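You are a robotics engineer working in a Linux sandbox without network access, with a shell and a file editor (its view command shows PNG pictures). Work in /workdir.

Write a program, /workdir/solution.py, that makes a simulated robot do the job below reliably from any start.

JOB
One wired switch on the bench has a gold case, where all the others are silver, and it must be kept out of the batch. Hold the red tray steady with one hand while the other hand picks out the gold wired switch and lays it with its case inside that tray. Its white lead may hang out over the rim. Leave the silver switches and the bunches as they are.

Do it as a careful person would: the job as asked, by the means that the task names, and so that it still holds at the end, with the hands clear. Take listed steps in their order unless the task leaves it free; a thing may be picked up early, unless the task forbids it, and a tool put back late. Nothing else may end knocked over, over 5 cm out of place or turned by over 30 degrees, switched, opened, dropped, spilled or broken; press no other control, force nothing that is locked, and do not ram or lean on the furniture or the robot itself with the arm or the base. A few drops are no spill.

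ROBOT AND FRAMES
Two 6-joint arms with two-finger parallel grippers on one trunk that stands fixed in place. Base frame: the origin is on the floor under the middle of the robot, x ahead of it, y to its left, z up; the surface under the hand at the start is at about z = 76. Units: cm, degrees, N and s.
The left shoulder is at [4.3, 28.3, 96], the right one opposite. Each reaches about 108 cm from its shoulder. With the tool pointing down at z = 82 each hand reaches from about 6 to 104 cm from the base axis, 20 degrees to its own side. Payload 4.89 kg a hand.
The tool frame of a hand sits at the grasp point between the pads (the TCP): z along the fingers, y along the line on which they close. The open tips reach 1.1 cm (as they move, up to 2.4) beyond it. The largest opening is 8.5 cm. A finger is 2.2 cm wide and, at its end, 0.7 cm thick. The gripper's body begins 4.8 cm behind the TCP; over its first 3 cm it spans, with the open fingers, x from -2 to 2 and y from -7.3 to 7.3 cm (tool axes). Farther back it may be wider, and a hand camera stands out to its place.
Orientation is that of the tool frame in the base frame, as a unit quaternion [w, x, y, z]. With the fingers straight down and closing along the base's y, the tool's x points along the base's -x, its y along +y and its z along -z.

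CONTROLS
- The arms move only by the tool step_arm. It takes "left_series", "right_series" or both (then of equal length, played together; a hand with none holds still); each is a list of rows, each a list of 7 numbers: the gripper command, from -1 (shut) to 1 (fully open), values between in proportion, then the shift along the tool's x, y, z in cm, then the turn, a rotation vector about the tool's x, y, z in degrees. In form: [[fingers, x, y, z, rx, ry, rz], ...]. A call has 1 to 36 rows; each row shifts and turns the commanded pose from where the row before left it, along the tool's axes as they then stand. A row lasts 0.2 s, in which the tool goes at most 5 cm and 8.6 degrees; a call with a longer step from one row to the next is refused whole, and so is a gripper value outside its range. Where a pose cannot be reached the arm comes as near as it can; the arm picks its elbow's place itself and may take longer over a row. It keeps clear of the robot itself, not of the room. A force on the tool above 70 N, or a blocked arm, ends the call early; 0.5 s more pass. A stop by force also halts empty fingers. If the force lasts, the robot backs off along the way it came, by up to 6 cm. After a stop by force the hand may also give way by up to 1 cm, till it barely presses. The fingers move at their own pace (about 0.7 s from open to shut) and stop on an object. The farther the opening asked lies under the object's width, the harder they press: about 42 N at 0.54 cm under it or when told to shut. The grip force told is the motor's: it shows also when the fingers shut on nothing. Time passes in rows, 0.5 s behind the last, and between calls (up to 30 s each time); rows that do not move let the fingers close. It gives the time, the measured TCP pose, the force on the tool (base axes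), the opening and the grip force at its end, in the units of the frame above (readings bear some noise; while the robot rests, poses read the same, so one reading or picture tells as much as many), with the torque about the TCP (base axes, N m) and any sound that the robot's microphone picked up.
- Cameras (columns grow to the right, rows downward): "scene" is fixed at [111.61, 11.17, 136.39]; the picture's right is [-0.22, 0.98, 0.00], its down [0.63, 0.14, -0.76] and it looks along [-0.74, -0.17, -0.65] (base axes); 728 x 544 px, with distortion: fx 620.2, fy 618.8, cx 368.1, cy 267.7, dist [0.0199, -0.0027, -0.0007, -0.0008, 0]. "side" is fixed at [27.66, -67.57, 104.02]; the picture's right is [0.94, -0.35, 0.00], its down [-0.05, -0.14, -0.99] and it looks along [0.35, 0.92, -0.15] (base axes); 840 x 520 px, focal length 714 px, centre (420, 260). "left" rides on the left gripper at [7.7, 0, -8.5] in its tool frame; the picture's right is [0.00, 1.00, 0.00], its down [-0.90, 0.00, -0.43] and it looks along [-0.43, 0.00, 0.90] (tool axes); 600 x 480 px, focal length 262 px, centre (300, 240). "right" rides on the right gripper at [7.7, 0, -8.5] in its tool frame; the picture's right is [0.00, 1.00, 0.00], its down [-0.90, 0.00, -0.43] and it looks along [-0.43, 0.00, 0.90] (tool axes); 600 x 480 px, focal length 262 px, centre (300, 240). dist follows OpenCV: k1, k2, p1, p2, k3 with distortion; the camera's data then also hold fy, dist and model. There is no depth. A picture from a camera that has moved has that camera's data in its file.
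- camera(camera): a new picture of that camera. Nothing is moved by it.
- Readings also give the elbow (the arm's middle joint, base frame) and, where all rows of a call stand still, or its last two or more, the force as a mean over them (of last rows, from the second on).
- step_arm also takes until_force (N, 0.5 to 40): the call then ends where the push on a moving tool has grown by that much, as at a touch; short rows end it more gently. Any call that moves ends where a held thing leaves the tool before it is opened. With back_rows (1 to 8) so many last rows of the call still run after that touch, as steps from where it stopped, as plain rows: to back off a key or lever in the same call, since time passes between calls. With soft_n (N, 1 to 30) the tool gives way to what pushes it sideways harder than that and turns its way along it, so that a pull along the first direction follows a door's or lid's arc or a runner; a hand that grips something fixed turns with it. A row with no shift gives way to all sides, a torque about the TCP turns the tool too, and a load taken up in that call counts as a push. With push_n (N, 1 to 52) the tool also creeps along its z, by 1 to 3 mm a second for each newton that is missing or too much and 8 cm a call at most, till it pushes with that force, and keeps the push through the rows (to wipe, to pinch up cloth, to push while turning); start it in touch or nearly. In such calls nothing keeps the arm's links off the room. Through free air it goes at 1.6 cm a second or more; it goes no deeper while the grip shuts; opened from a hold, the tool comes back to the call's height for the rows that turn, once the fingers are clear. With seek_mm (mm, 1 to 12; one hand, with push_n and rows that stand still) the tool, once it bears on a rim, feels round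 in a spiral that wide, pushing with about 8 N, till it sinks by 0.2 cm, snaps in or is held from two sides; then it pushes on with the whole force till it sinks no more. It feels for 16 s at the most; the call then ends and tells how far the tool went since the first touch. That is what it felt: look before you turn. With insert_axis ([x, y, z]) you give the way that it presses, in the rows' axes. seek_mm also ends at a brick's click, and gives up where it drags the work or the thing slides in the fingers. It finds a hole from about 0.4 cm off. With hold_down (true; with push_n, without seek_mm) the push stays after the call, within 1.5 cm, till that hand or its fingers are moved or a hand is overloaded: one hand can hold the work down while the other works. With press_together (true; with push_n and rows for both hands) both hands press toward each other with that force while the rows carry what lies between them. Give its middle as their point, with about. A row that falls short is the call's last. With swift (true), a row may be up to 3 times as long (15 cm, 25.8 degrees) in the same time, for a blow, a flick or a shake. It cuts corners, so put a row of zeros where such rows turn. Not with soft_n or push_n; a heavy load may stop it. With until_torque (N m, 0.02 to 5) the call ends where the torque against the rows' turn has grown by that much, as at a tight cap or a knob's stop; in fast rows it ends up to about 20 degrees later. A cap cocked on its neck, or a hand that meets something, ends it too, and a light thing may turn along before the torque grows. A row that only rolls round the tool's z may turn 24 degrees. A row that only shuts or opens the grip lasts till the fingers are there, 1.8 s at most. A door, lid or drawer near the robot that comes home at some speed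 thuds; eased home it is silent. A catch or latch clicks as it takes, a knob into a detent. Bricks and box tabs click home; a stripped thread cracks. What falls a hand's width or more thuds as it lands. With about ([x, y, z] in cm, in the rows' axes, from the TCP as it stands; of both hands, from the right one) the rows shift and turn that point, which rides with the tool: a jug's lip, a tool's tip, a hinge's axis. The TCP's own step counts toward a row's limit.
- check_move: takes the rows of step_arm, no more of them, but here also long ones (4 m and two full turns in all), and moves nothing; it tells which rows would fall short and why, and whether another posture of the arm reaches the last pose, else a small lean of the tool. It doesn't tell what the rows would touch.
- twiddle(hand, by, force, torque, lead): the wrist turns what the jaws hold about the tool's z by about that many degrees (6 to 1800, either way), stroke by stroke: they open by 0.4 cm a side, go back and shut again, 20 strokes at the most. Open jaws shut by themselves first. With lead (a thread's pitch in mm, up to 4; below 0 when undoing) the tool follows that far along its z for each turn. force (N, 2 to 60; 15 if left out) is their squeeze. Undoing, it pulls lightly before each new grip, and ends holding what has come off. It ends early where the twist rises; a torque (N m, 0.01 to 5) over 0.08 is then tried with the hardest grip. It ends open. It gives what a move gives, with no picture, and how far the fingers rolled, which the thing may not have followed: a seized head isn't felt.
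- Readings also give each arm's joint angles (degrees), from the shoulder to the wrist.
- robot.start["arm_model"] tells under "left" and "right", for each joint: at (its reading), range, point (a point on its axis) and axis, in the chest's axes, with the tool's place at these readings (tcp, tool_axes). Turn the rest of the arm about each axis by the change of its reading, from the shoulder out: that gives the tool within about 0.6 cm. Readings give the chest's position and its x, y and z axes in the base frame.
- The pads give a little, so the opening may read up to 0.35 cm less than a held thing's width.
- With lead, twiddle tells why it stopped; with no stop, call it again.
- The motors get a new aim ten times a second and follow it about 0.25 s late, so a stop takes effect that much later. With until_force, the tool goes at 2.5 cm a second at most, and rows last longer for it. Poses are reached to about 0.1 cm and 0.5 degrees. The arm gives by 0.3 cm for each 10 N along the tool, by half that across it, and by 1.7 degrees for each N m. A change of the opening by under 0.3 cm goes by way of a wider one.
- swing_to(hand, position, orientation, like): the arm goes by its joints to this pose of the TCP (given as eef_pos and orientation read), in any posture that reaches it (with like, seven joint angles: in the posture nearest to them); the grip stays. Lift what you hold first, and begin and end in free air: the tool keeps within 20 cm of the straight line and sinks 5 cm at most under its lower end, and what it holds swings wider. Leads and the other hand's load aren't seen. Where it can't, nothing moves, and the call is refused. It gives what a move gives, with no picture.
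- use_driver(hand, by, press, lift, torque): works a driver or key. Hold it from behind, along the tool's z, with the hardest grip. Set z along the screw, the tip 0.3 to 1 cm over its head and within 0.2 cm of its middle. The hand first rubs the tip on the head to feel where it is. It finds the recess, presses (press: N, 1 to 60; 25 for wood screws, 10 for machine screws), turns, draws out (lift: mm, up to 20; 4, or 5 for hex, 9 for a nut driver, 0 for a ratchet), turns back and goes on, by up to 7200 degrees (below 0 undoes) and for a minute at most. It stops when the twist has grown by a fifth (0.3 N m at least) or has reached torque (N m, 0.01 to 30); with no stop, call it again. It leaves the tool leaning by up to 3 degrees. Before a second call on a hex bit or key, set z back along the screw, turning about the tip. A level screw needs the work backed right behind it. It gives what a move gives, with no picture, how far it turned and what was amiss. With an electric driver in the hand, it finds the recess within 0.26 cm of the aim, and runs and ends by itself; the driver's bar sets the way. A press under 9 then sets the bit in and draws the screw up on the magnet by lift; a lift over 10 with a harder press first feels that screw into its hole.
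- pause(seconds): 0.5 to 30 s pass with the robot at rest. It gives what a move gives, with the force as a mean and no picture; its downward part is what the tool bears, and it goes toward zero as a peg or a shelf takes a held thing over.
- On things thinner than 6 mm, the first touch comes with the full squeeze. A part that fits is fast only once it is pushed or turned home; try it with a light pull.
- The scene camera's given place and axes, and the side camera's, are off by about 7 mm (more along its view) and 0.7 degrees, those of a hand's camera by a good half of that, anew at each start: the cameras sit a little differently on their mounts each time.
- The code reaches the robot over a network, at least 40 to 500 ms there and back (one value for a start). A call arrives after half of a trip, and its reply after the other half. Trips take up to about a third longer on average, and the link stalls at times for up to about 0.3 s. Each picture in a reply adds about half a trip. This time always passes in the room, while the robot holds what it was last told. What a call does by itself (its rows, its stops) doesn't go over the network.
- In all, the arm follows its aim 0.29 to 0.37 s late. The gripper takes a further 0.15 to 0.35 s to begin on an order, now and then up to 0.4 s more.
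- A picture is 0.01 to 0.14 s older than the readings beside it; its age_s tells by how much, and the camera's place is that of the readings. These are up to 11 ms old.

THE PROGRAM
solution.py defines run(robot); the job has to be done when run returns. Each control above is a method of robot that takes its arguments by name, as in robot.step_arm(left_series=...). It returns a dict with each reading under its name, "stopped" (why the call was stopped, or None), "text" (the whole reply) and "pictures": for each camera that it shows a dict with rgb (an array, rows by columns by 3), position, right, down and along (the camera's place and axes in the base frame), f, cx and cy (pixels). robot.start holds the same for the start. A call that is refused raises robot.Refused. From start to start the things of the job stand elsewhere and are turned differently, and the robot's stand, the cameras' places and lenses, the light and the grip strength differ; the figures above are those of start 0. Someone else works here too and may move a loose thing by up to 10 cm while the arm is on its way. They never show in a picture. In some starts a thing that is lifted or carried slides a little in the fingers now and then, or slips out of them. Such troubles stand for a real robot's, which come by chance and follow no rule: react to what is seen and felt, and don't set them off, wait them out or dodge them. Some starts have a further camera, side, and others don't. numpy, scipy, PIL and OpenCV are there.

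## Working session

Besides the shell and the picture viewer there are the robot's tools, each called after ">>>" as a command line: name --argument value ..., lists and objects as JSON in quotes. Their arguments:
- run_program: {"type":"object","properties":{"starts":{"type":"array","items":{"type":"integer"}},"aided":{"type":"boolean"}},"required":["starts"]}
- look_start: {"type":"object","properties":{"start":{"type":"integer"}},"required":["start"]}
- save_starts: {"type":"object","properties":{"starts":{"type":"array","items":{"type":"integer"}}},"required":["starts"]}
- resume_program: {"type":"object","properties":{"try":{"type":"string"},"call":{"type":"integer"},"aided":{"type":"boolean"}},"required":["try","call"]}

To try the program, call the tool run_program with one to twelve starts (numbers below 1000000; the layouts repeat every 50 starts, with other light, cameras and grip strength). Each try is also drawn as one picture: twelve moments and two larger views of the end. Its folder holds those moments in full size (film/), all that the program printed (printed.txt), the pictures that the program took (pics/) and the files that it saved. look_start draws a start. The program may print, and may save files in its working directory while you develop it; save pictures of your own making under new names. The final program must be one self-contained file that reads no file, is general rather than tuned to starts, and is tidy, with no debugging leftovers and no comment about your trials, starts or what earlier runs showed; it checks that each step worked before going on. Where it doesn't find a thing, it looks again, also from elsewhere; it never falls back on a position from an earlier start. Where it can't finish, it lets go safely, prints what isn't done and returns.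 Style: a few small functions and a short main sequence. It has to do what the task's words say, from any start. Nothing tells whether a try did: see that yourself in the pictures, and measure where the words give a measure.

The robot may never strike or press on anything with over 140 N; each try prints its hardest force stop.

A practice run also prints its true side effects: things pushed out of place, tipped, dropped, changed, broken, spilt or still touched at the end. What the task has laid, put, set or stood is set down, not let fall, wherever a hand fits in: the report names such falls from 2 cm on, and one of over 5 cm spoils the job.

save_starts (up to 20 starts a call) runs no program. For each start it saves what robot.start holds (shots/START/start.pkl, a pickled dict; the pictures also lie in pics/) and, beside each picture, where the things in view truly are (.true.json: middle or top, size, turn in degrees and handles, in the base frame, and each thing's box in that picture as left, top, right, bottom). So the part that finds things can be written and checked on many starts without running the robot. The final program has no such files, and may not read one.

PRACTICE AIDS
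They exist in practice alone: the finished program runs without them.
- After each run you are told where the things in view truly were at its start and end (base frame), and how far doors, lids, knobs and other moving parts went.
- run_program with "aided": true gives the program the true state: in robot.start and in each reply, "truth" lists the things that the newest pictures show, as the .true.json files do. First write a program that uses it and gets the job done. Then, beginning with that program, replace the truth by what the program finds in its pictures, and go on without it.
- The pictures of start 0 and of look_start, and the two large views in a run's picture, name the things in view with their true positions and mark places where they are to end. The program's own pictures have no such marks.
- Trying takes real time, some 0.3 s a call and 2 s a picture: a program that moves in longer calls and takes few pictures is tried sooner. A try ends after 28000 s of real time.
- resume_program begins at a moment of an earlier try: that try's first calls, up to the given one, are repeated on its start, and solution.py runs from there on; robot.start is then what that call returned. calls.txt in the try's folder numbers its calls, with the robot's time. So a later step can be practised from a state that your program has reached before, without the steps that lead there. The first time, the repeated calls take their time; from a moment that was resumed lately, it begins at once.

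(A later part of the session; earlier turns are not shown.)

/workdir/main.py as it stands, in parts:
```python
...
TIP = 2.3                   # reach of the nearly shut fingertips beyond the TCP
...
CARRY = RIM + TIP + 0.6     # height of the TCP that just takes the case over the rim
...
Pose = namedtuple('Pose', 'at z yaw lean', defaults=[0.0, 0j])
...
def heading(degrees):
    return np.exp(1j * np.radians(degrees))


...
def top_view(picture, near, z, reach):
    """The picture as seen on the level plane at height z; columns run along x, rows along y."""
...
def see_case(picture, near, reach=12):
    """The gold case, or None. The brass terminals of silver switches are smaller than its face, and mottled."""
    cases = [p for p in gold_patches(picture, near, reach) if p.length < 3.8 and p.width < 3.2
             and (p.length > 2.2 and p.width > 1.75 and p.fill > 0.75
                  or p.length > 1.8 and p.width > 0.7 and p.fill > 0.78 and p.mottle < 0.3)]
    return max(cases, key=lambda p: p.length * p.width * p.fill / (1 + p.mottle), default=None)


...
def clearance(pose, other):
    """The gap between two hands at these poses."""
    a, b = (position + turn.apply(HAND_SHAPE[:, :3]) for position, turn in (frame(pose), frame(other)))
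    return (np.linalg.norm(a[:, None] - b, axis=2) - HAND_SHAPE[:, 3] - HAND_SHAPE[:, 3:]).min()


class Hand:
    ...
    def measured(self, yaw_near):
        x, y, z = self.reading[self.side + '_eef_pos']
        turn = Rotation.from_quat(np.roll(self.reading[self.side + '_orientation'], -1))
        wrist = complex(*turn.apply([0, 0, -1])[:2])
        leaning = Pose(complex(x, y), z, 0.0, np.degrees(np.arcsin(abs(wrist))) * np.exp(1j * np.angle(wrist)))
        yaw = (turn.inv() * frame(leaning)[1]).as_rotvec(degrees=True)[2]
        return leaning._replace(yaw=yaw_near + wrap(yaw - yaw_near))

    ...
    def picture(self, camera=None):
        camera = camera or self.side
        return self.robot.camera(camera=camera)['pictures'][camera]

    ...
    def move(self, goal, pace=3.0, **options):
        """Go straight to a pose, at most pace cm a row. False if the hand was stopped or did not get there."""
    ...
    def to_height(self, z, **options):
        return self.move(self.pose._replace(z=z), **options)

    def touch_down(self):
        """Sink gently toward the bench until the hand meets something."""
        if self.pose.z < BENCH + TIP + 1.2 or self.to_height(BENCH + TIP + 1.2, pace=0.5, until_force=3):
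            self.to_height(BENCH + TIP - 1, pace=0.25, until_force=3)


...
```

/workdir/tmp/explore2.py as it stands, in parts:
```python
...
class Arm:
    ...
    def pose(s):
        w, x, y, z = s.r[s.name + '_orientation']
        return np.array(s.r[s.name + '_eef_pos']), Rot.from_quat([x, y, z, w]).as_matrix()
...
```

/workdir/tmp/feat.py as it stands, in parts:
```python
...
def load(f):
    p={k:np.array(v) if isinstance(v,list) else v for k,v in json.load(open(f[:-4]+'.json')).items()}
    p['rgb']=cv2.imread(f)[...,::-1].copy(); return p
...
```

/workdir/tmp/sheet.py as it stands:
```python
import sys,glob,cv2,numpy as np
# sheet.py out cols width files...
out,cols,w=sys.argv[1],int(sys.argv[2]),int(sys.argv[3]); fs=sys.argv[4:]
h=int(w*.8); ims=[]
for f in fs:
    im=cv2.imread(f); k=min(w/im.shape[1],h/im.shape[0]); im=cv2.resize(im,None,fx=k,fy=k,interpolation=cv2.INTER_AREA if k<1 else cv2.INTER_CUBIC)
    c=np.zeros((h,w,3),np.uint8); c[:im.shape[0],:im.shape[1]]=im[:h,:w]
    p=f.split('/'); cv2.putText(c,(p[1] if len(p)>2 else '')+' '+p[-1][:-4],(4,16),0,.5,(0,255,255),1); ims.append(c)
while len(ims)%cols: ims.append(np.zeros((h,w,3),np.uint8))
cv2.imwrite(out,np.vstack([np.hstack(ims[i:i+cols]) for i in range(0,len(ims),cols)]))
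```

View /workdir/runs/008_start9/film.png

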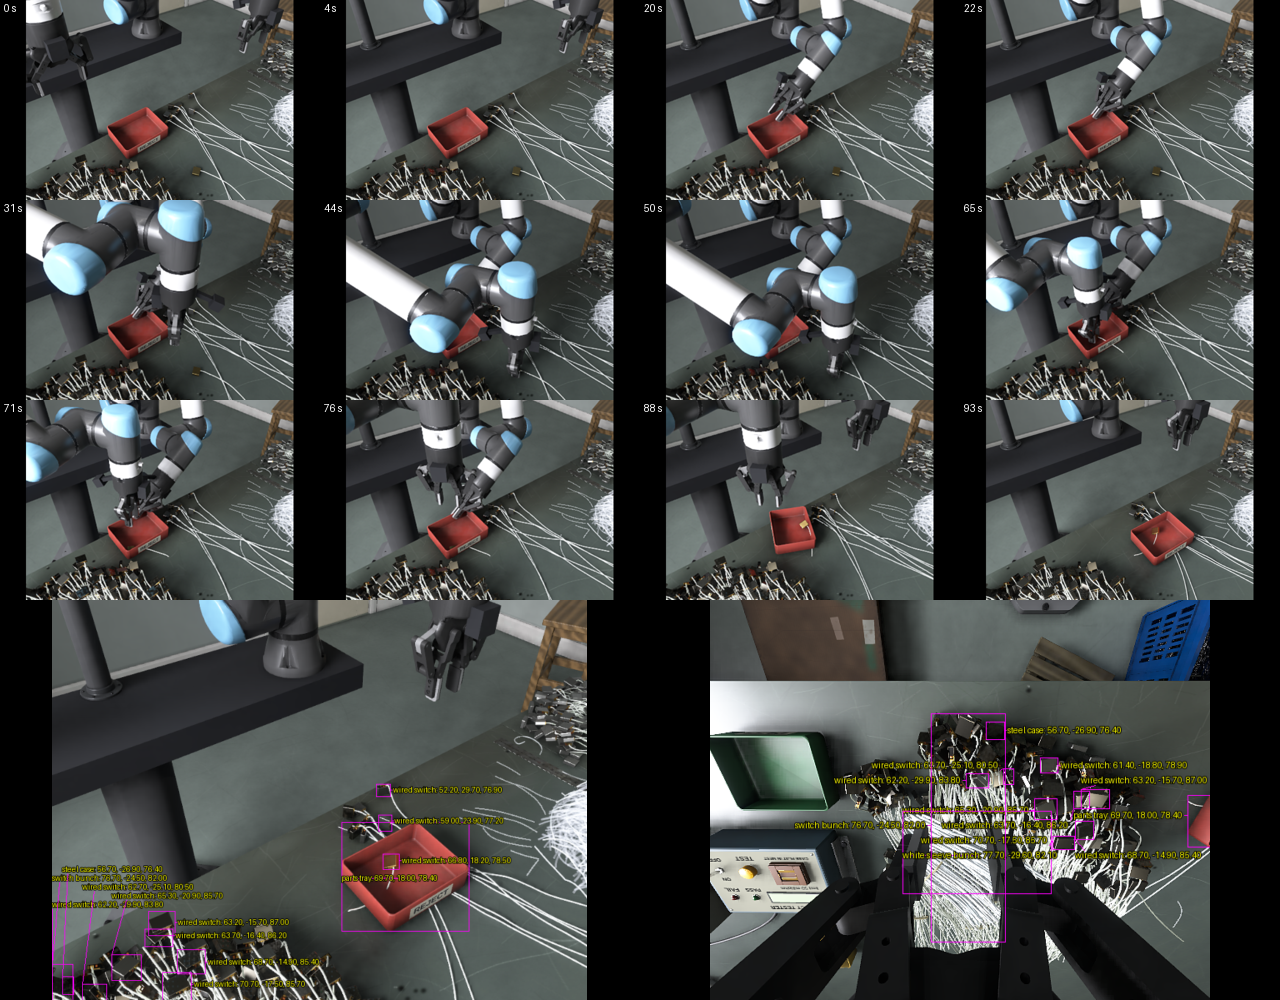

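```bash
cd /workdir && ls runs/008_start9/pics/*.png | xargs -n1 basename | tr '\n' ' '; python3 tmp/sheet.py tmp/a.png 2 700 $(ls runs/008_start9/pics/*_right.png | sed -n '2p;4p;5p;6p')
```

```text
000_left.png 000_right.png 000_scene.png 000_side.png 003_scene.png 005_left.png 008_left.png 010_left.png 014_scene.png 016_right.png 019_right.png 023_right.png 042_right.png 051_right.png 
```

View /workdir/tmp/a.png

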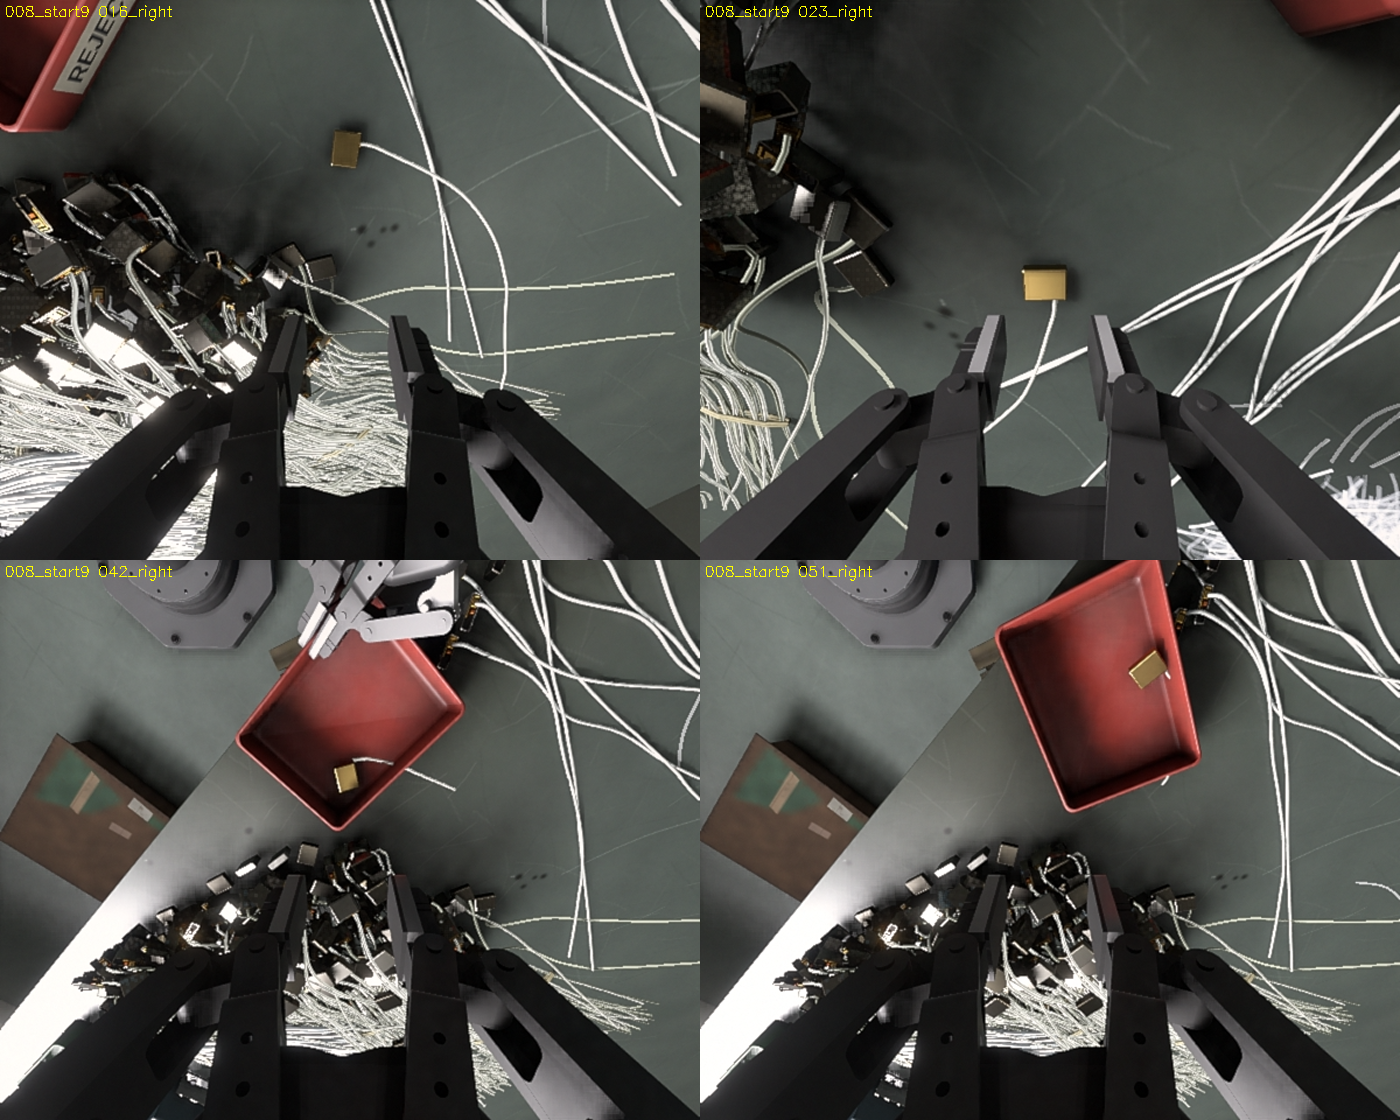

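```bash
cd /workdir && python3 - <<'E'
import cv2,numpy as np,glob
ims=[]
for f in ['06_50s','07_65s','08_71s','09_76s']:
    im=cv2.imread(f'runs/008_start9/film/{f}.png'); print(im.shape)
    ims.append(cv2.resize(im[230:530,170:570],(640,480),interpolation=cv2.INTER_CUBIC))
cv2.imwrite('tmp/a.png',np.vstack([np.hstack(ims[:2]),np.hstack(ims[2:])]))
E
python3 tmp/sheet.py tmp/b.png 3 480 $(for s in 1 2 5 15 21 23; do ls runs/008_start$s/pics/*_right.png | tail -1; done)
```

```text
(400, 640, 3)
(400, 640, 3)
(400, 640, 3)
(400, 640, 3)
```

View /workdir/tmp/a.png

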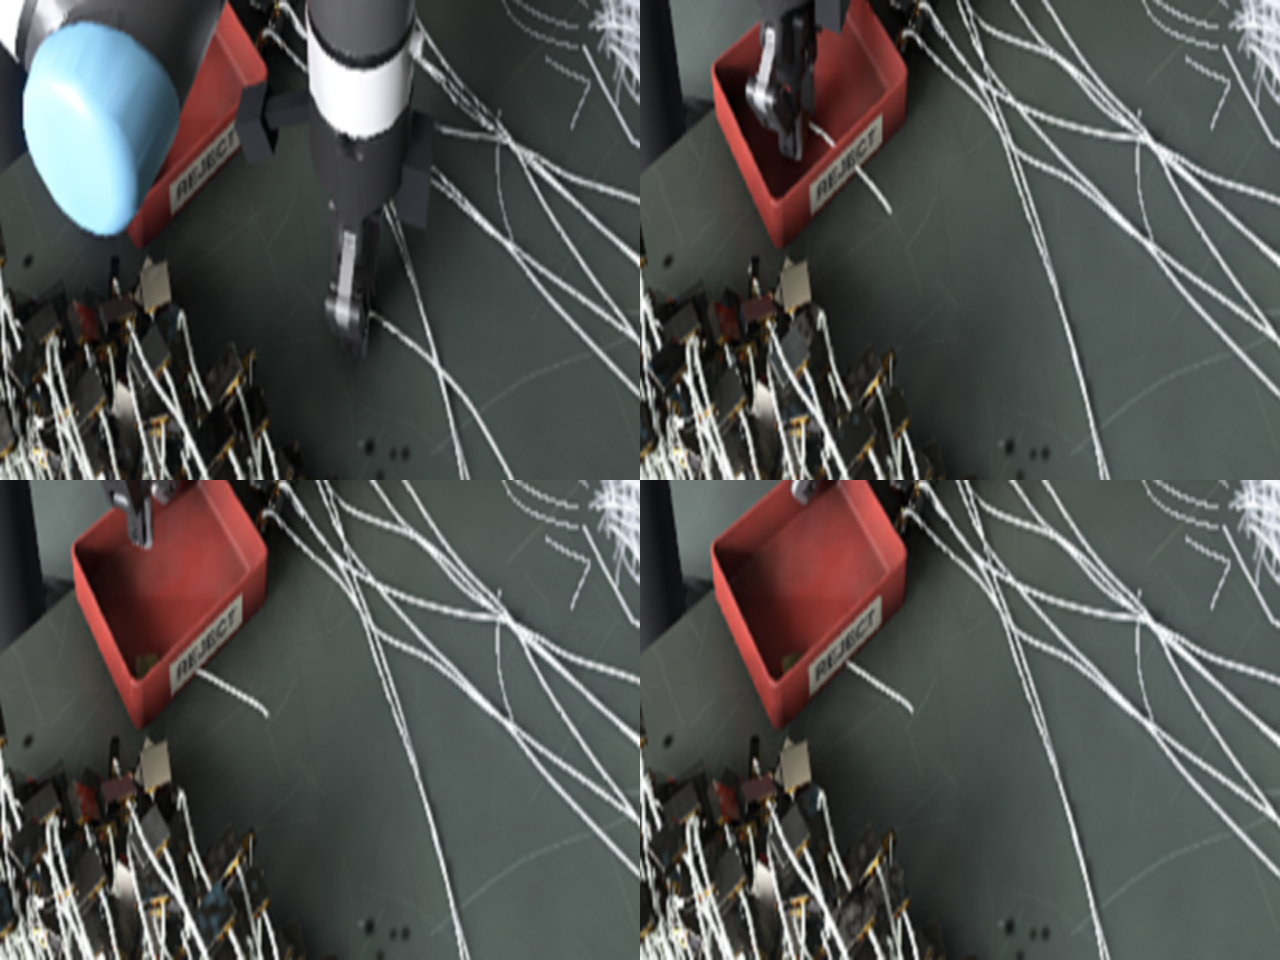

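View /workdir/tmp/b.png

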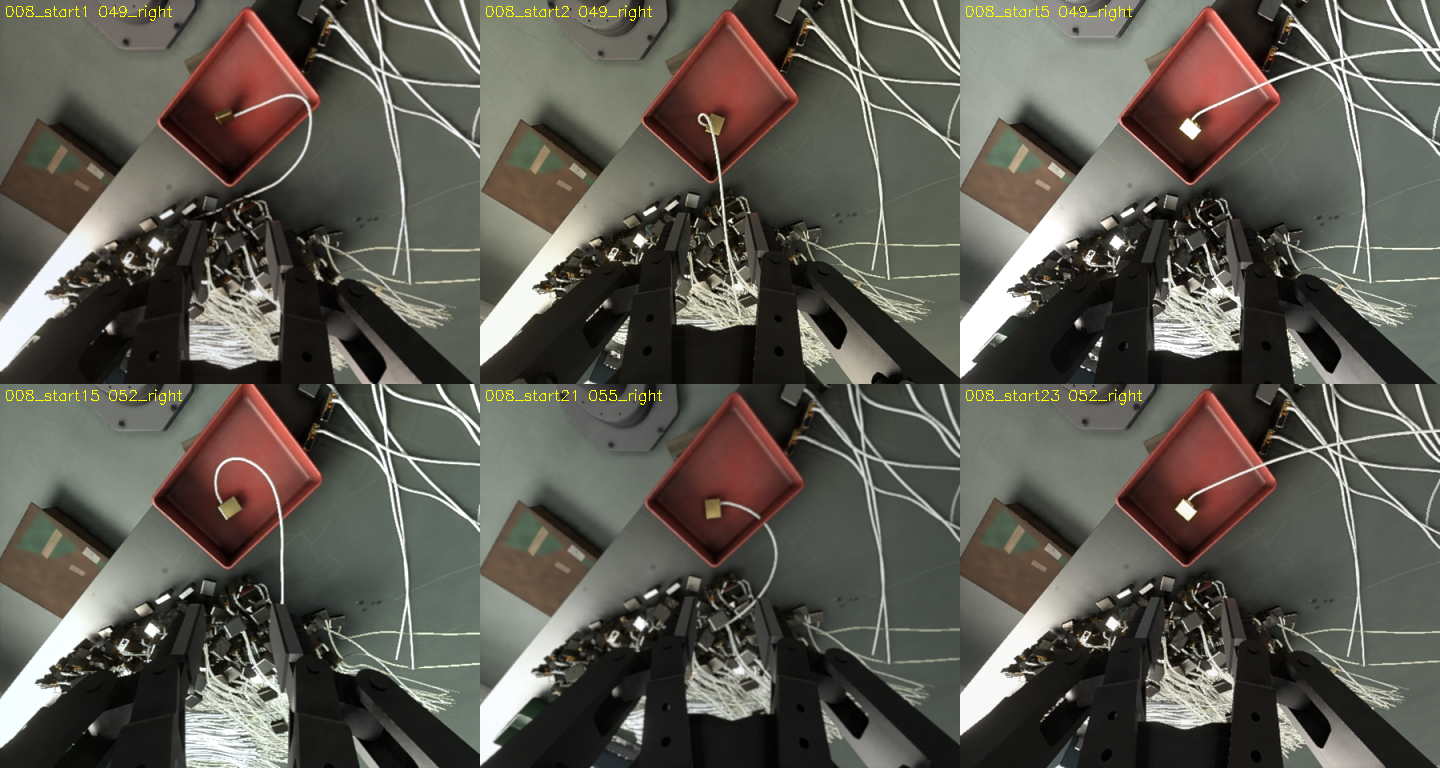

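```bash
cd /workdir && sed -n 18,30p runs/008_start9/calls.txt; cat > tmp/probe_tail.py <<'E'

def run(robot):
    holder, picker = Hand(robot, 'left'), Hand(robot, 'right')
    holder.other, picker.other = picker, holder
    holder.opening = picker.opening = 0
    holder.pose = holder.measured(90)
    def snap():
        picker.picture('scene')
        print(picker.reading['t'], picker.pose.at, picker.pose.z, picker.width, picker.reading['right_force'], holder.reading['left_force'])
    snap()
    for at in 71.4+5.8j, 66.17+1.99j, 61.7+1.99j, 57.17+1.99j:
        picker.move(Pose(at, CARRY, 35), pace=1.5, until_force=10); snap()
    for z in 81.5, 80.5, 79.5:
        picker.to_height(z, pace=0.5, until_force=3); snap()
E
cat main.py tmp/probe_tail.py > solution.py
```

```text
18 41.3 s step_arm
19 41.6 s camera
20 44.1 s step_arm
21 46.6 s step_arm
22 48.0 s step_arm
23 49.5 s step_arm
24 51.5 s step_arm
25 57.5 s step_arm
26 62.2 s step_arm
27 64.7 s step_arm
28 66.5 s step_arm
29 68.3 s step_arm
30 70.4 s step_arm
```

>>> resume_program --try "008_start9" --call 24 --aided true

```text
start 9: the program ran to its end; ended at 71 s after 15 calls; force stops 0; side effects: switch is still touched; tray fail is still touched; picture: runs/009_start9/film.png
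truly, at the start (base frame, cm): wired switch middle [76.7, 9.6, 76.4], turned -53.0 degrees; parts tray middle [56.3, 4.0, 78.0], turned -90.0 degrees; red parts tray top [56.3, 4.0, 76.3], turned -90.0 degrees; wired switch middle [62.8, -15.4, 87.0], turned -100.0 degrees; wired switch middle [63.1, -16.3, 86.2], turned -76.0 degrees; wired switch middle [64.6, -20.6, 85.8], turned -72.0 degrees; wired switch middle [68.6, -15.2, 85.7], turned -75.0 degrees; clear sleeve middle [69.1, 43.2, 76.1]; clear sleeve middle [69.4, 41.5, 76.1]; wired switch middle [65.6, -13.1, 82.6], turned -93.0 degrees; clear sleeve middle [70.5, 38.5, 76.1]; wired switch middle [64.7, -12.5, 81.6], turned -105.0 degrees; wired switch middle [70.1, -18.5, 85.8], turned -91.0 degrees; clear sleeve middle [67.1, 51.8, 76.1]; clear sleeve middle [69.6, 50.5, 76.1]; wired switch middle [70.6, -13.9, 84.9], turned -109.0 degrees
truly, at the end (base frame, cm): wired switch middle [57.0, 1.9, 77.4], turned -55.0 degrees; parts tray middle [56.4, 4.1, 78.0], turned -89.0 degrees; red parts tray top [56.4, 4.1, 76.3], turned -89.0 degrees; wired switch middle [58.3, 13.3, 76.9], turned -63.0 degrees; wired switch middle [54.5, 16.7, 76.4], turned -68.0 degrees; wired switch middle [57.5, 16.1, 76.9], turned -60.0 degrees; wired switch middle [52.9, 19.5, 77.2], turned -148.0 degrees; steel case middle [62.9, -8.6, 76.4], turned -60.0 degrees; wired switch middle [56.2, 19.9, 76.9], turned -65.0 degrees; steel case middle [60.9, -10.9, 76.9], turned -96.0 degrees; wired switch middle [69.9, -4.9, 80.2], turned -98.0 degrees; wired switch middle [67.9, -7.9, 81.9], turned -106.0 degrees; wired switch middle [68.1, -8.0, 81.1], turned -112.0 degrees; wired switch middle [53.0, 22.7, 76.4], turned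 -89.0 degrees; steel case middle [59.1, -14.1, 76.9], turned -104.0 degrees; wired switch middle [64.7, -12.5, 81.6], turned -105.0 degrees
50.5 (76.56+9.63j) 82.83 2.38 [1.1, 0.2, 0.2] [-0.2, -0.4, 0.7]
54.5 (71.4+5.8j) 82.89999999999999 2.38 [-0.1, 0.1, 0.0] [-0.2, -0.4, 0.7]
58.5 (66.17+1.99j) 82.89999999999999 2.38 [0.1, 0.0, -1.0] [-0.2, -0.4, 0.7]
61.8 (61.7+1.99j) 82.89999999999999 2.38 [-0.9, -0.1, 0.3] [-0.2, -0.4, 0.7]
65.0 (57.17+1.99j) 82.89999999999999 2.38 [0.0, -0.7, 0.0] [-0.2, -0.4, 0.7]
67.0 (57.17+1.99j) 81.5 2.38 [0.0, -0.2, 0.2] [-0.2, -0.4, 0.7]
69.0 (57.17+1.99j) 80.5 2.38 [1.0, 0.5, -1.0] [-0.2, -0.4, 0.7]
70.8 (57.17+1.99j) 79.5 2.38 [-0.1, -0.6, -0.4] [-0.2, -0.4, 0.7]
```

```bash
cd /workdir && cat > tmp/crop.py <<'E'
import sys,cv2,numpy as np
# crop.py out cols x0 y0 x1 y1 scale files
out,cols=sys.argv[1],int(sys.argv[2]); x0,y0,x1,y1=map(int,sys.argv[3:7]); k=float(sys.argv[7]); ims=[]
for f in sys.argv[8:]:
    im=cv2.resize(cv2.imread(f)[y0:y1,x0:x1],None,fx=k,fy=k,interpolation=cv2.INTER_CUBIC)
    p=f.split('/'); cv2.putText(im,p[1]+' '+p[-1][:-4],(4,16),0,.5,(0,255,255),1); ims.append(im)
while len(ims)%cols: ims.append(ims[0]*0)
cv2.imwrite(out,np.vstack([np.hstack(ims[i:i+cols]) for i in range(0,len(ims),cols)]))
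E
ls runs/009_start9/pics/ | tr '\n' ' '; python3 tmp/crop.py tmp/a.png 4 220 180 580 544 1.0 $(ls runs/009_start9/pics/*_scene.png | tail -8)
```

```text
033_scene.json 033_scene.png 035_scene.json 035_scene.png 037_scene.json 037_scene.png 039_scene.json 039_scene.png 041_scene.json 041_scene.png 043_scene.json 043_scene.png 045_scene.json 045_scene.png 047_scene.json 047_scene.png 
```

View /workdir/tmp/a.png

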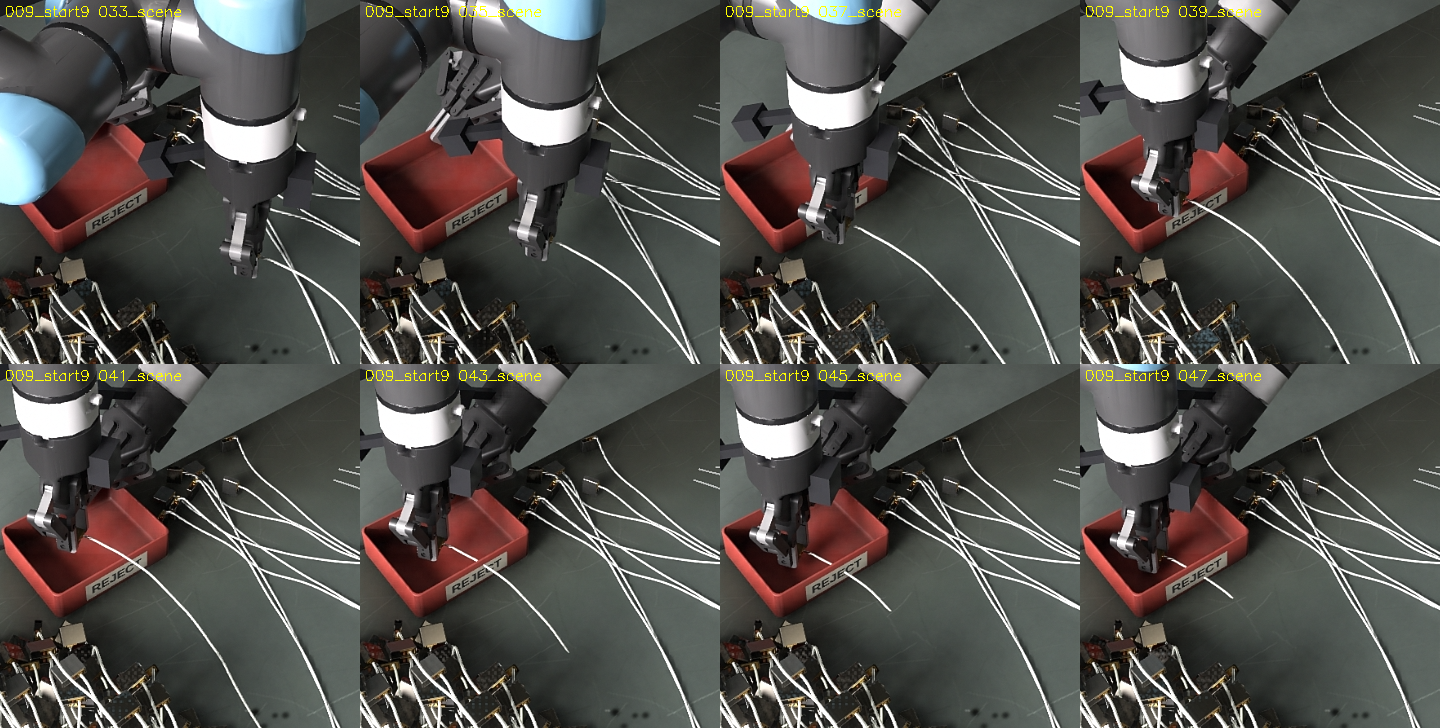

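```bash
cd /workdir && python3 - <<'E'
import sys; sys.path.insert(0,'.')
import pickle,json,numpy as np,cv2,main as M
ims=[]
for s in range(30):
    d=pickle.load(open(f'shots/{s}/start.pkl','rb'))
    T=json.load(open(f'shots/{s}/pics/000_scene.true.json'))['things']; g=complex(*T[0]['centre'][:2])
    p=d['pictures']['scene']; k=M.see_case(p,g,8)
    v=M.top_view(p,k.at,76.4,15)
    v=cv2.resize(v.transpose(1,0,2),(250,250),interpolation=cv2.INTER_AREA).copy()
    cv2.putText(v,str(s),(4,18),0,.6,(255,255,0),2); ims.append(v)
cv2.imwrite('tmp/a.png',np.vstack([np.hstack(ims[i:i+6]) for i in range(0,30,6)])[...,::-1])
E
```

```text
(no output)
```

View /workdir/tmp/a.png

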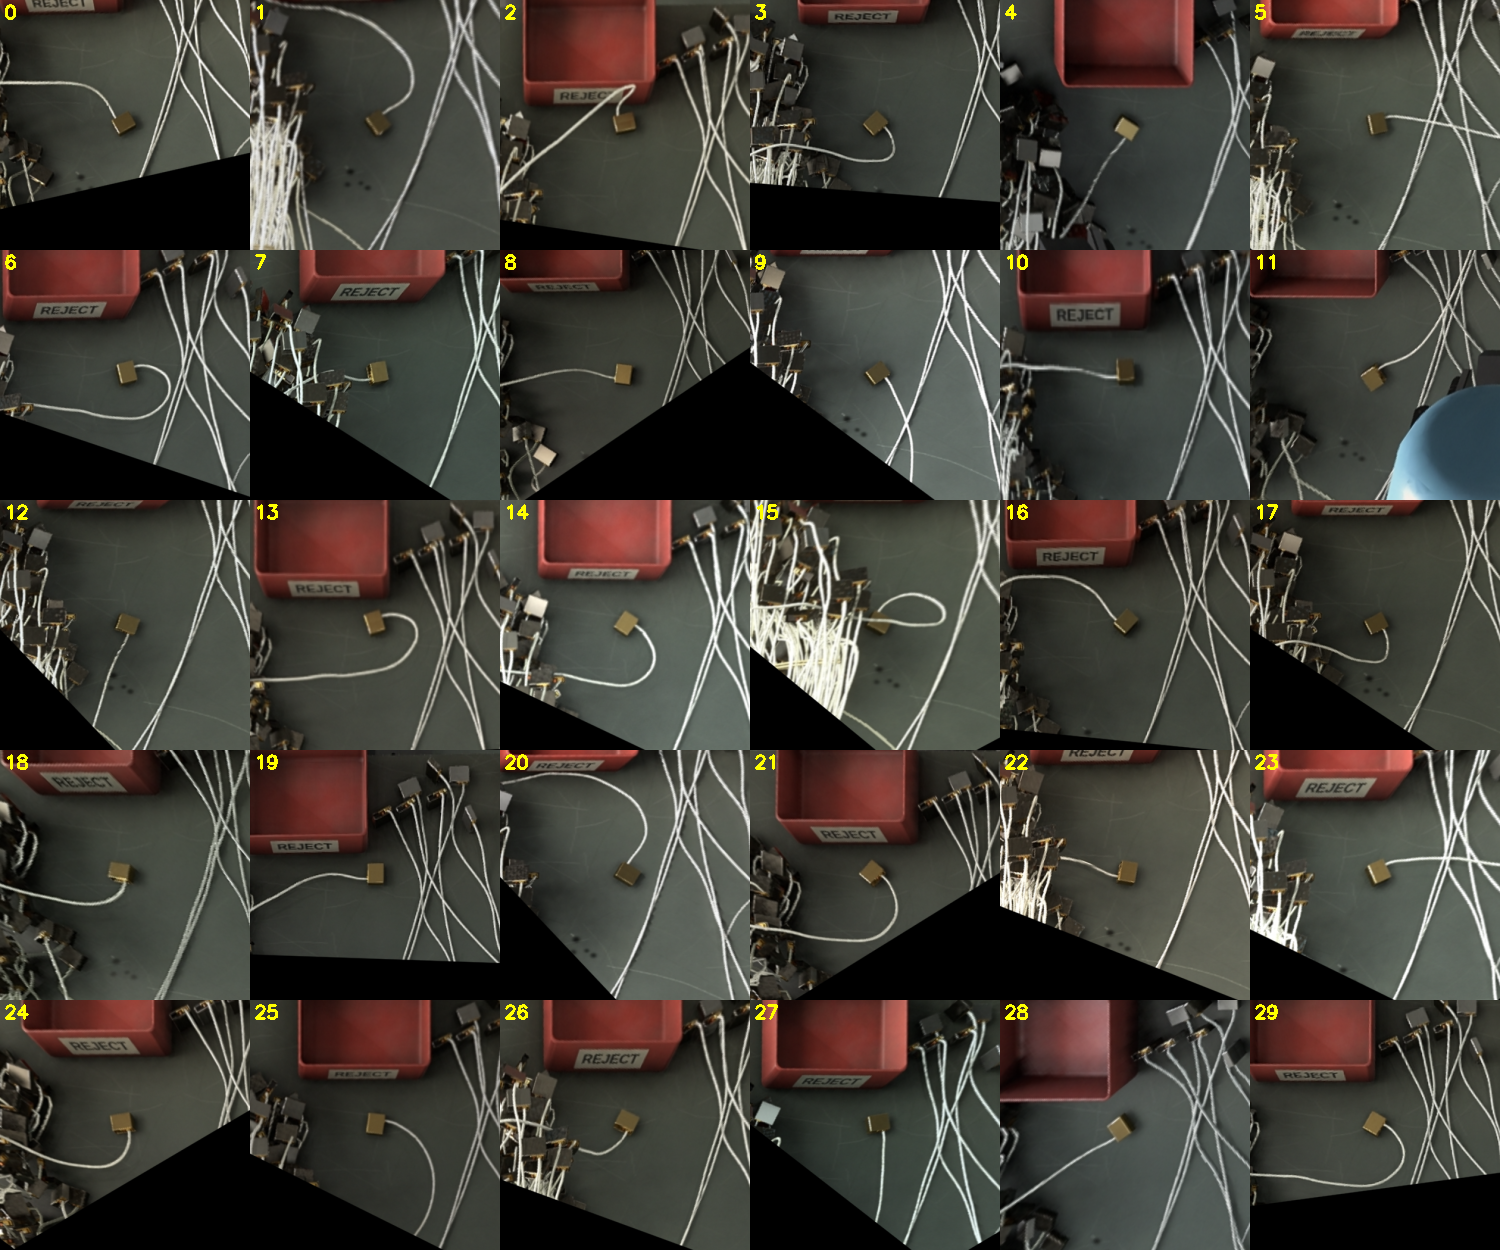

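```bash
cd /workdir && cat > tmp/probe_tail.py <<'E'

def run(robot):
    holder, picker = Hand(robot, 'left'), Hand(robot, 'right')
    holder.other, picker.other = picker, holder
    holder.opening = picker.opening = 0
    holder.pose = holder.measured(90)
    def snap():
        picker.picture('scene'); r=robot.camera(camera='right')
        print(picker.reading['t'], picker.pose.at, picker.pose.z, picker.width, picker.reading['right_force'], picker.reading['right_moment'], r['truth'][0])
    u=heading(35)
    snap()
    for at,z,lean in (70+0j,82.9,0j),(70+0j,95,0j),(70+0j,95,-35*u),(70+0j,90,25*u),(70+0j,83,25*u):
        picker.move(Pose(at, z, 35, lean), pace=1.5, until_force=10); snap()
E
cat main.py tmp/probe_tail.py > solution.py
```

```text
(no output)
```

>>> resume_program --try "008_start9" --call 24 --aided true

```text
start 9: the program ran to its end; ended at 77 s after 17 calls; force stops 0; side effects: switch is still touched; tray fail is still touched; picture: runs/010_start9/film.png
truly, at the start (base frame, cm): wired switch middle [76.7, 9.6, 76.4], turned -53.0 degrees; parts tray middle [56.3, 4.0, 78.0], turned -90.0 degrees; red parts tray top [56.3, 4.0, 76.3], turned -90.0 degrees; wired switch middle [62.8, -15.4, 87.0], turned -100.0 degrees; wired switch middle [63.1, -16.3, 86.2], turned -76.0 degrees; wired switch middle [64.6, -20.6, 85.8], turned -72.0 degrees; wired switch middle [68.6, -15.2, 85.7], turned -75.0 degrees; clear sleeve middle [69.1, 43.2, 76.1]; clear sleeve middle [69.4, 41.5, 76.1]; wired switch middle [65.6, -13.1, 82.6], turned -93.0 degrees; clear sleeve middle [70.5, 38.5, 76.1]; wired switch middle [64.7, -12.5, 81.6], turned -105.0 degrees; wired switch middle [70.1, -18.5, 85.8], turned -91.0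 degrees; clear sleeve middle [67.1, 51.8, 76.1]; clear sleeve middle [69.6, 50.5, 76.1]; wired switch middle [70.6, -13.9, 84.9], turned -109.0 degrees
truly, at the end (base frame, cm): wired switch middle [69.2, -0.6, 81.2], turned -55.0 degrees; parts tray middle [56.4, 4.1, 78.0], turned -89.0 degrees; red parts tray top [56.4, 4.1, 76.3], turned -89.0 degrees; wired switch middle [69.9, -4.9, 80.2], turned -98.0 degrees; wired switch middle [76.9, -4.1, 84.9], turned -93.0 degrees; wired switch middle [67.9, -7.9, 81.9], turned -106.0 degrees; wired switch middle [68.1, -8.0, 81.1], turned -112.0 degrees; wired switch middle [73.0, -8.0, 84.9], turned -87.0 degrees; wired switch middle [74.4, -8.6, 84.3], turned -118.0 degrees; wired switch middle [58.3, 13.3, 76.9], turned -63.0 degrees; wired switch middle [79.3, -3.9, 85.1], turned -96.0 degrees; wired switch middle [54.5, 16.7, 76.4], turned -68.0 degrees; wired switch middle [79.3, -1.3, 77.1], turned -74.0 degrees; wired switch middle [57.5, 16.1, 76.9], turned -60.0 degrees; wired switch middle [79.1, 0.1, 76.4], turned -108.0 degrees; wired switch middle [79.3, -6.8, 86.6], turned -88.0 degrees
50.5 (76.56+9.63j) 82.83 2.38 [1.1, 0.2, 0.2] [0.0, -0.02, 0.0] {'name': 'wired switch', 'centre': [76.6, 9.7, 80.7], 'size': [2.4, 1.9, 0.8], 'yaw': -53.0, 'tilt': 1, 'foot_top_z': [80.4, 81.1]}
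57.1 (70+0j) 82.9 2.38 [0.7, -0.6, 1.0] [0.02, 0.0, 0.02] {'name': 'wired switch', 'centre': [69.8, -0.1, 80.9], 'size': [2.4, 1.9, 0.8], 'yaw': -55.0, 'tilt': 4, 'foot_top_z': [80.4, 81.3]}
63.8 (70+0j) 95 2.38 [0.6, 0.3, -0.4] [0.04, -0.01, -0.01] {'name': 'wired switch', 'centre': [69.9, -0.1, 92.8], 'size': [2.4, 1.9, 0.8], 'yaw': -55.0, 'tilt': 4, 'foot_top_z': [92.4, 93.3]}
66.7 (70+0j) 95 2.38 [-0.2, 0.0, -0.1] [-0.03, 0.0, -0.01] {'name': 'wired switch', 'centre': [71.0, 0.6, 93.4], 'size': [2.4, 1.9, 0.8], 'yaw': -55.0, 'tilt': 30, 'foot_top_z': [92.6, 94.2]}
70.7 (70+0j) 90 2.38 [0.2, 0.3, -0.7] [0.01, -0.02, 0.04] {'name': 'wired switch', 'centre': [69.1, -0.5, 88.1], 'size': [2.4, 1.9, 0.8], 'yaw': -55.0, 'tilt': 29, 'foot_top_z': [87.3, 88.9]}
75.3 (70+0j) 83 2.38 [-0.4, -0.6, -0.2] [0.05, -0.02, 0.02] {'name': 'wired switch', 'centre': [69.2, -0.6, 81.2], 'size': [2.4, 1.9, 0.8], 'yaw': -55.0, 'tilt': 30, 'foot_top_z': [80.4, 82.0]}
```

```bash
cd /workdir && d=$(ls -d runs/*_start9 | tail -1) && python3 tmp/sheet.py tmp/a.png 4 400 $(ls $d/pics/*.png | tail -12)
```

```text
(no output)
```

View /workdir/tmp/a.png

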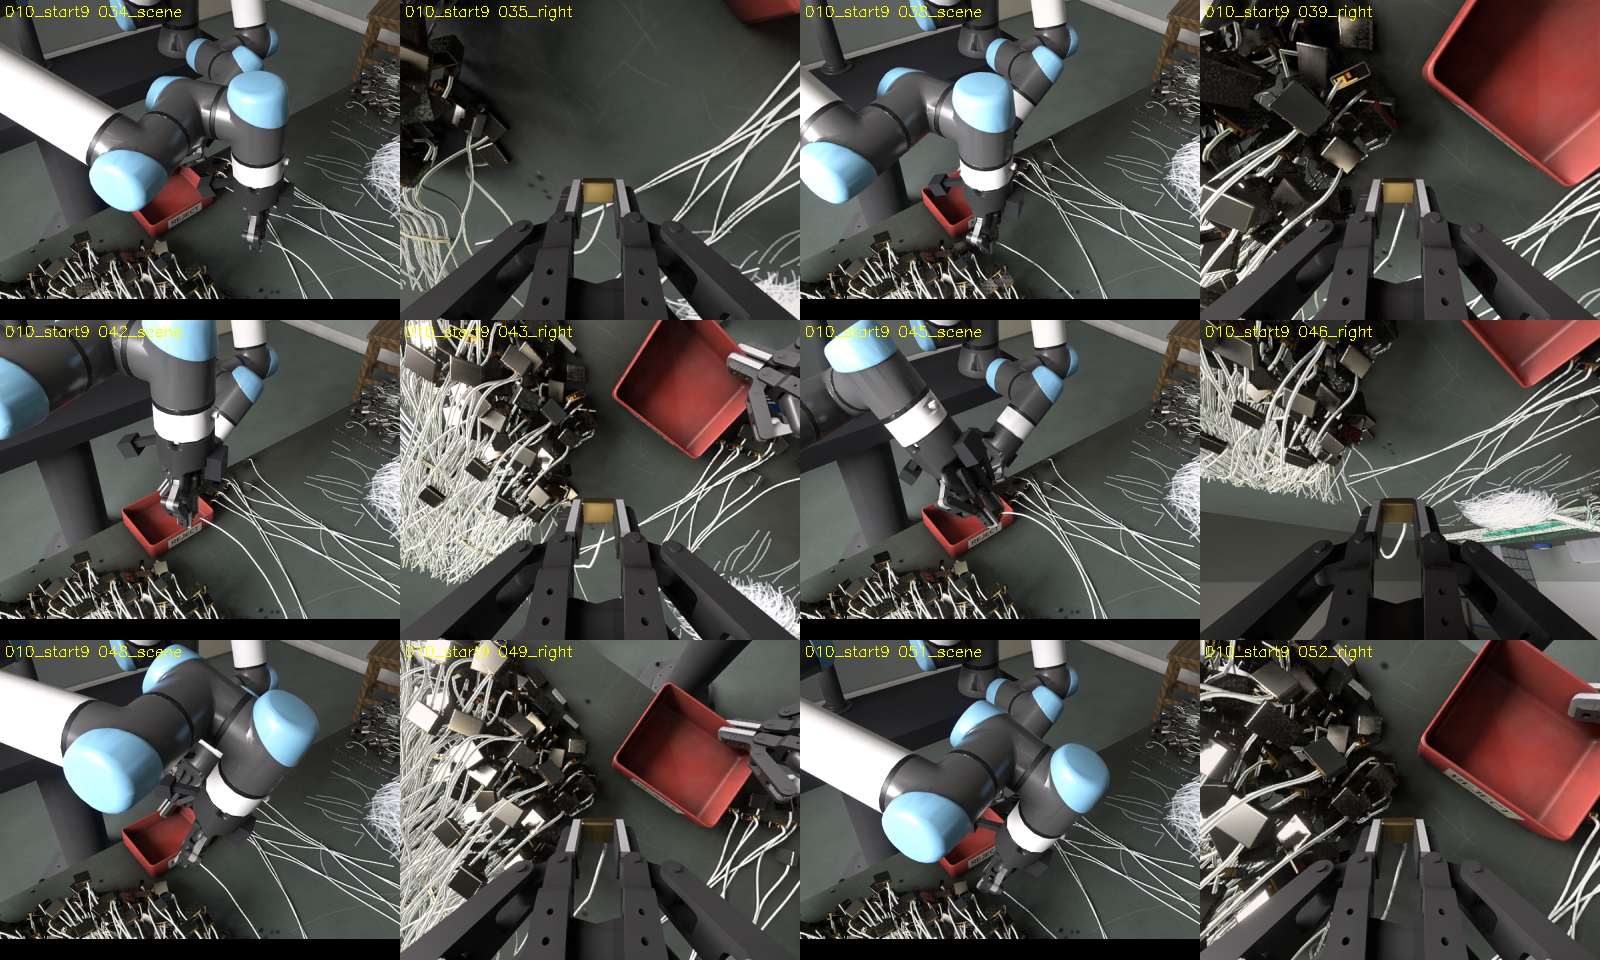

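```bash
cd /workdir && python3 tmp/crop.py tmp/a.png 3 260 300 660 544 1.3 runs/010_start9/pics/0{34,38,42,45,48,51}_scene.png runs/009_start9/pics/0{39,41,43}_scene.png; python3 - <<'E'
import pickle,cv2
d=pickle.load(open('/workdir/shots/9/start.pkl','rb'))
cv2.imwrite('/workdir/tmp/b.png',d['pictures']['side']['rgb'][...,::-1])
E
```

```text
(no output)
```

View /workdir/tmp/a.png

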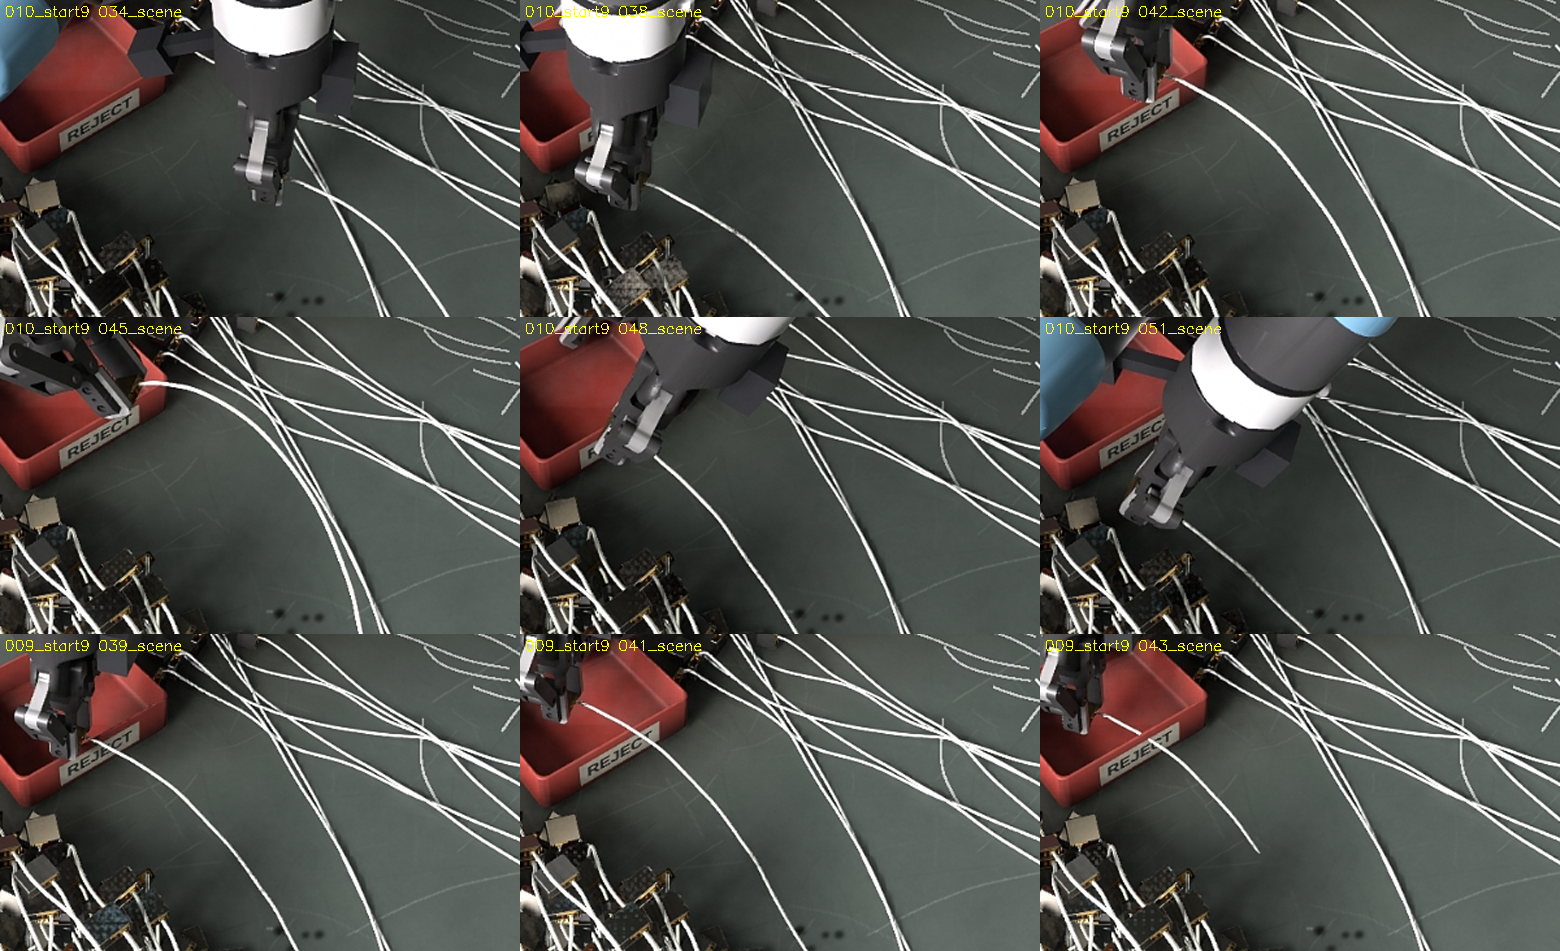

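```bash
cd /workdir && cat > tmp/probe_tail.py <<'E'

def run(robot):
    holder, picker = Hand(robot, 'left'), Hand(robot, 'right')
    holder.other, picker.other = picker, holder
    holder.opening = picker.opening = 0
    holder.pose = holder.measured(90)
    u=heading(35); tray=56.37+4.19j
    picker.move(Pose(66+2j, 83.5, 35), pace=1.5)
    for off,lean in (-2-3.5j,-25*u),(-2-3.5j,0j),(0.8-2.2j,-25*u),(-.5-3j,0j),(0.8-2.2j,-12*u),(2.5-2.2j,-25*u),(0.8-2.2j,0j),(-2-3.5j,-25*u):
        p=Pose(tray+off+TIP*lean*np.pi/180, 83.5, 35, lean)
        ok=picker.move(p, pace=1.5, until_force=10)
        picker.touch_down(); picker.picture('scene')
        print(ok, off, round(abs(lean)), round(picker.pose.z,2), picker.width, picker.reading['right_force'], round(clearance(picker.pose,holder.pose),1))
        picker.move(p, pace=1.5)
E
cat main.py tmp/probe_tail.py > solution.py
```

```text
(no output)
```

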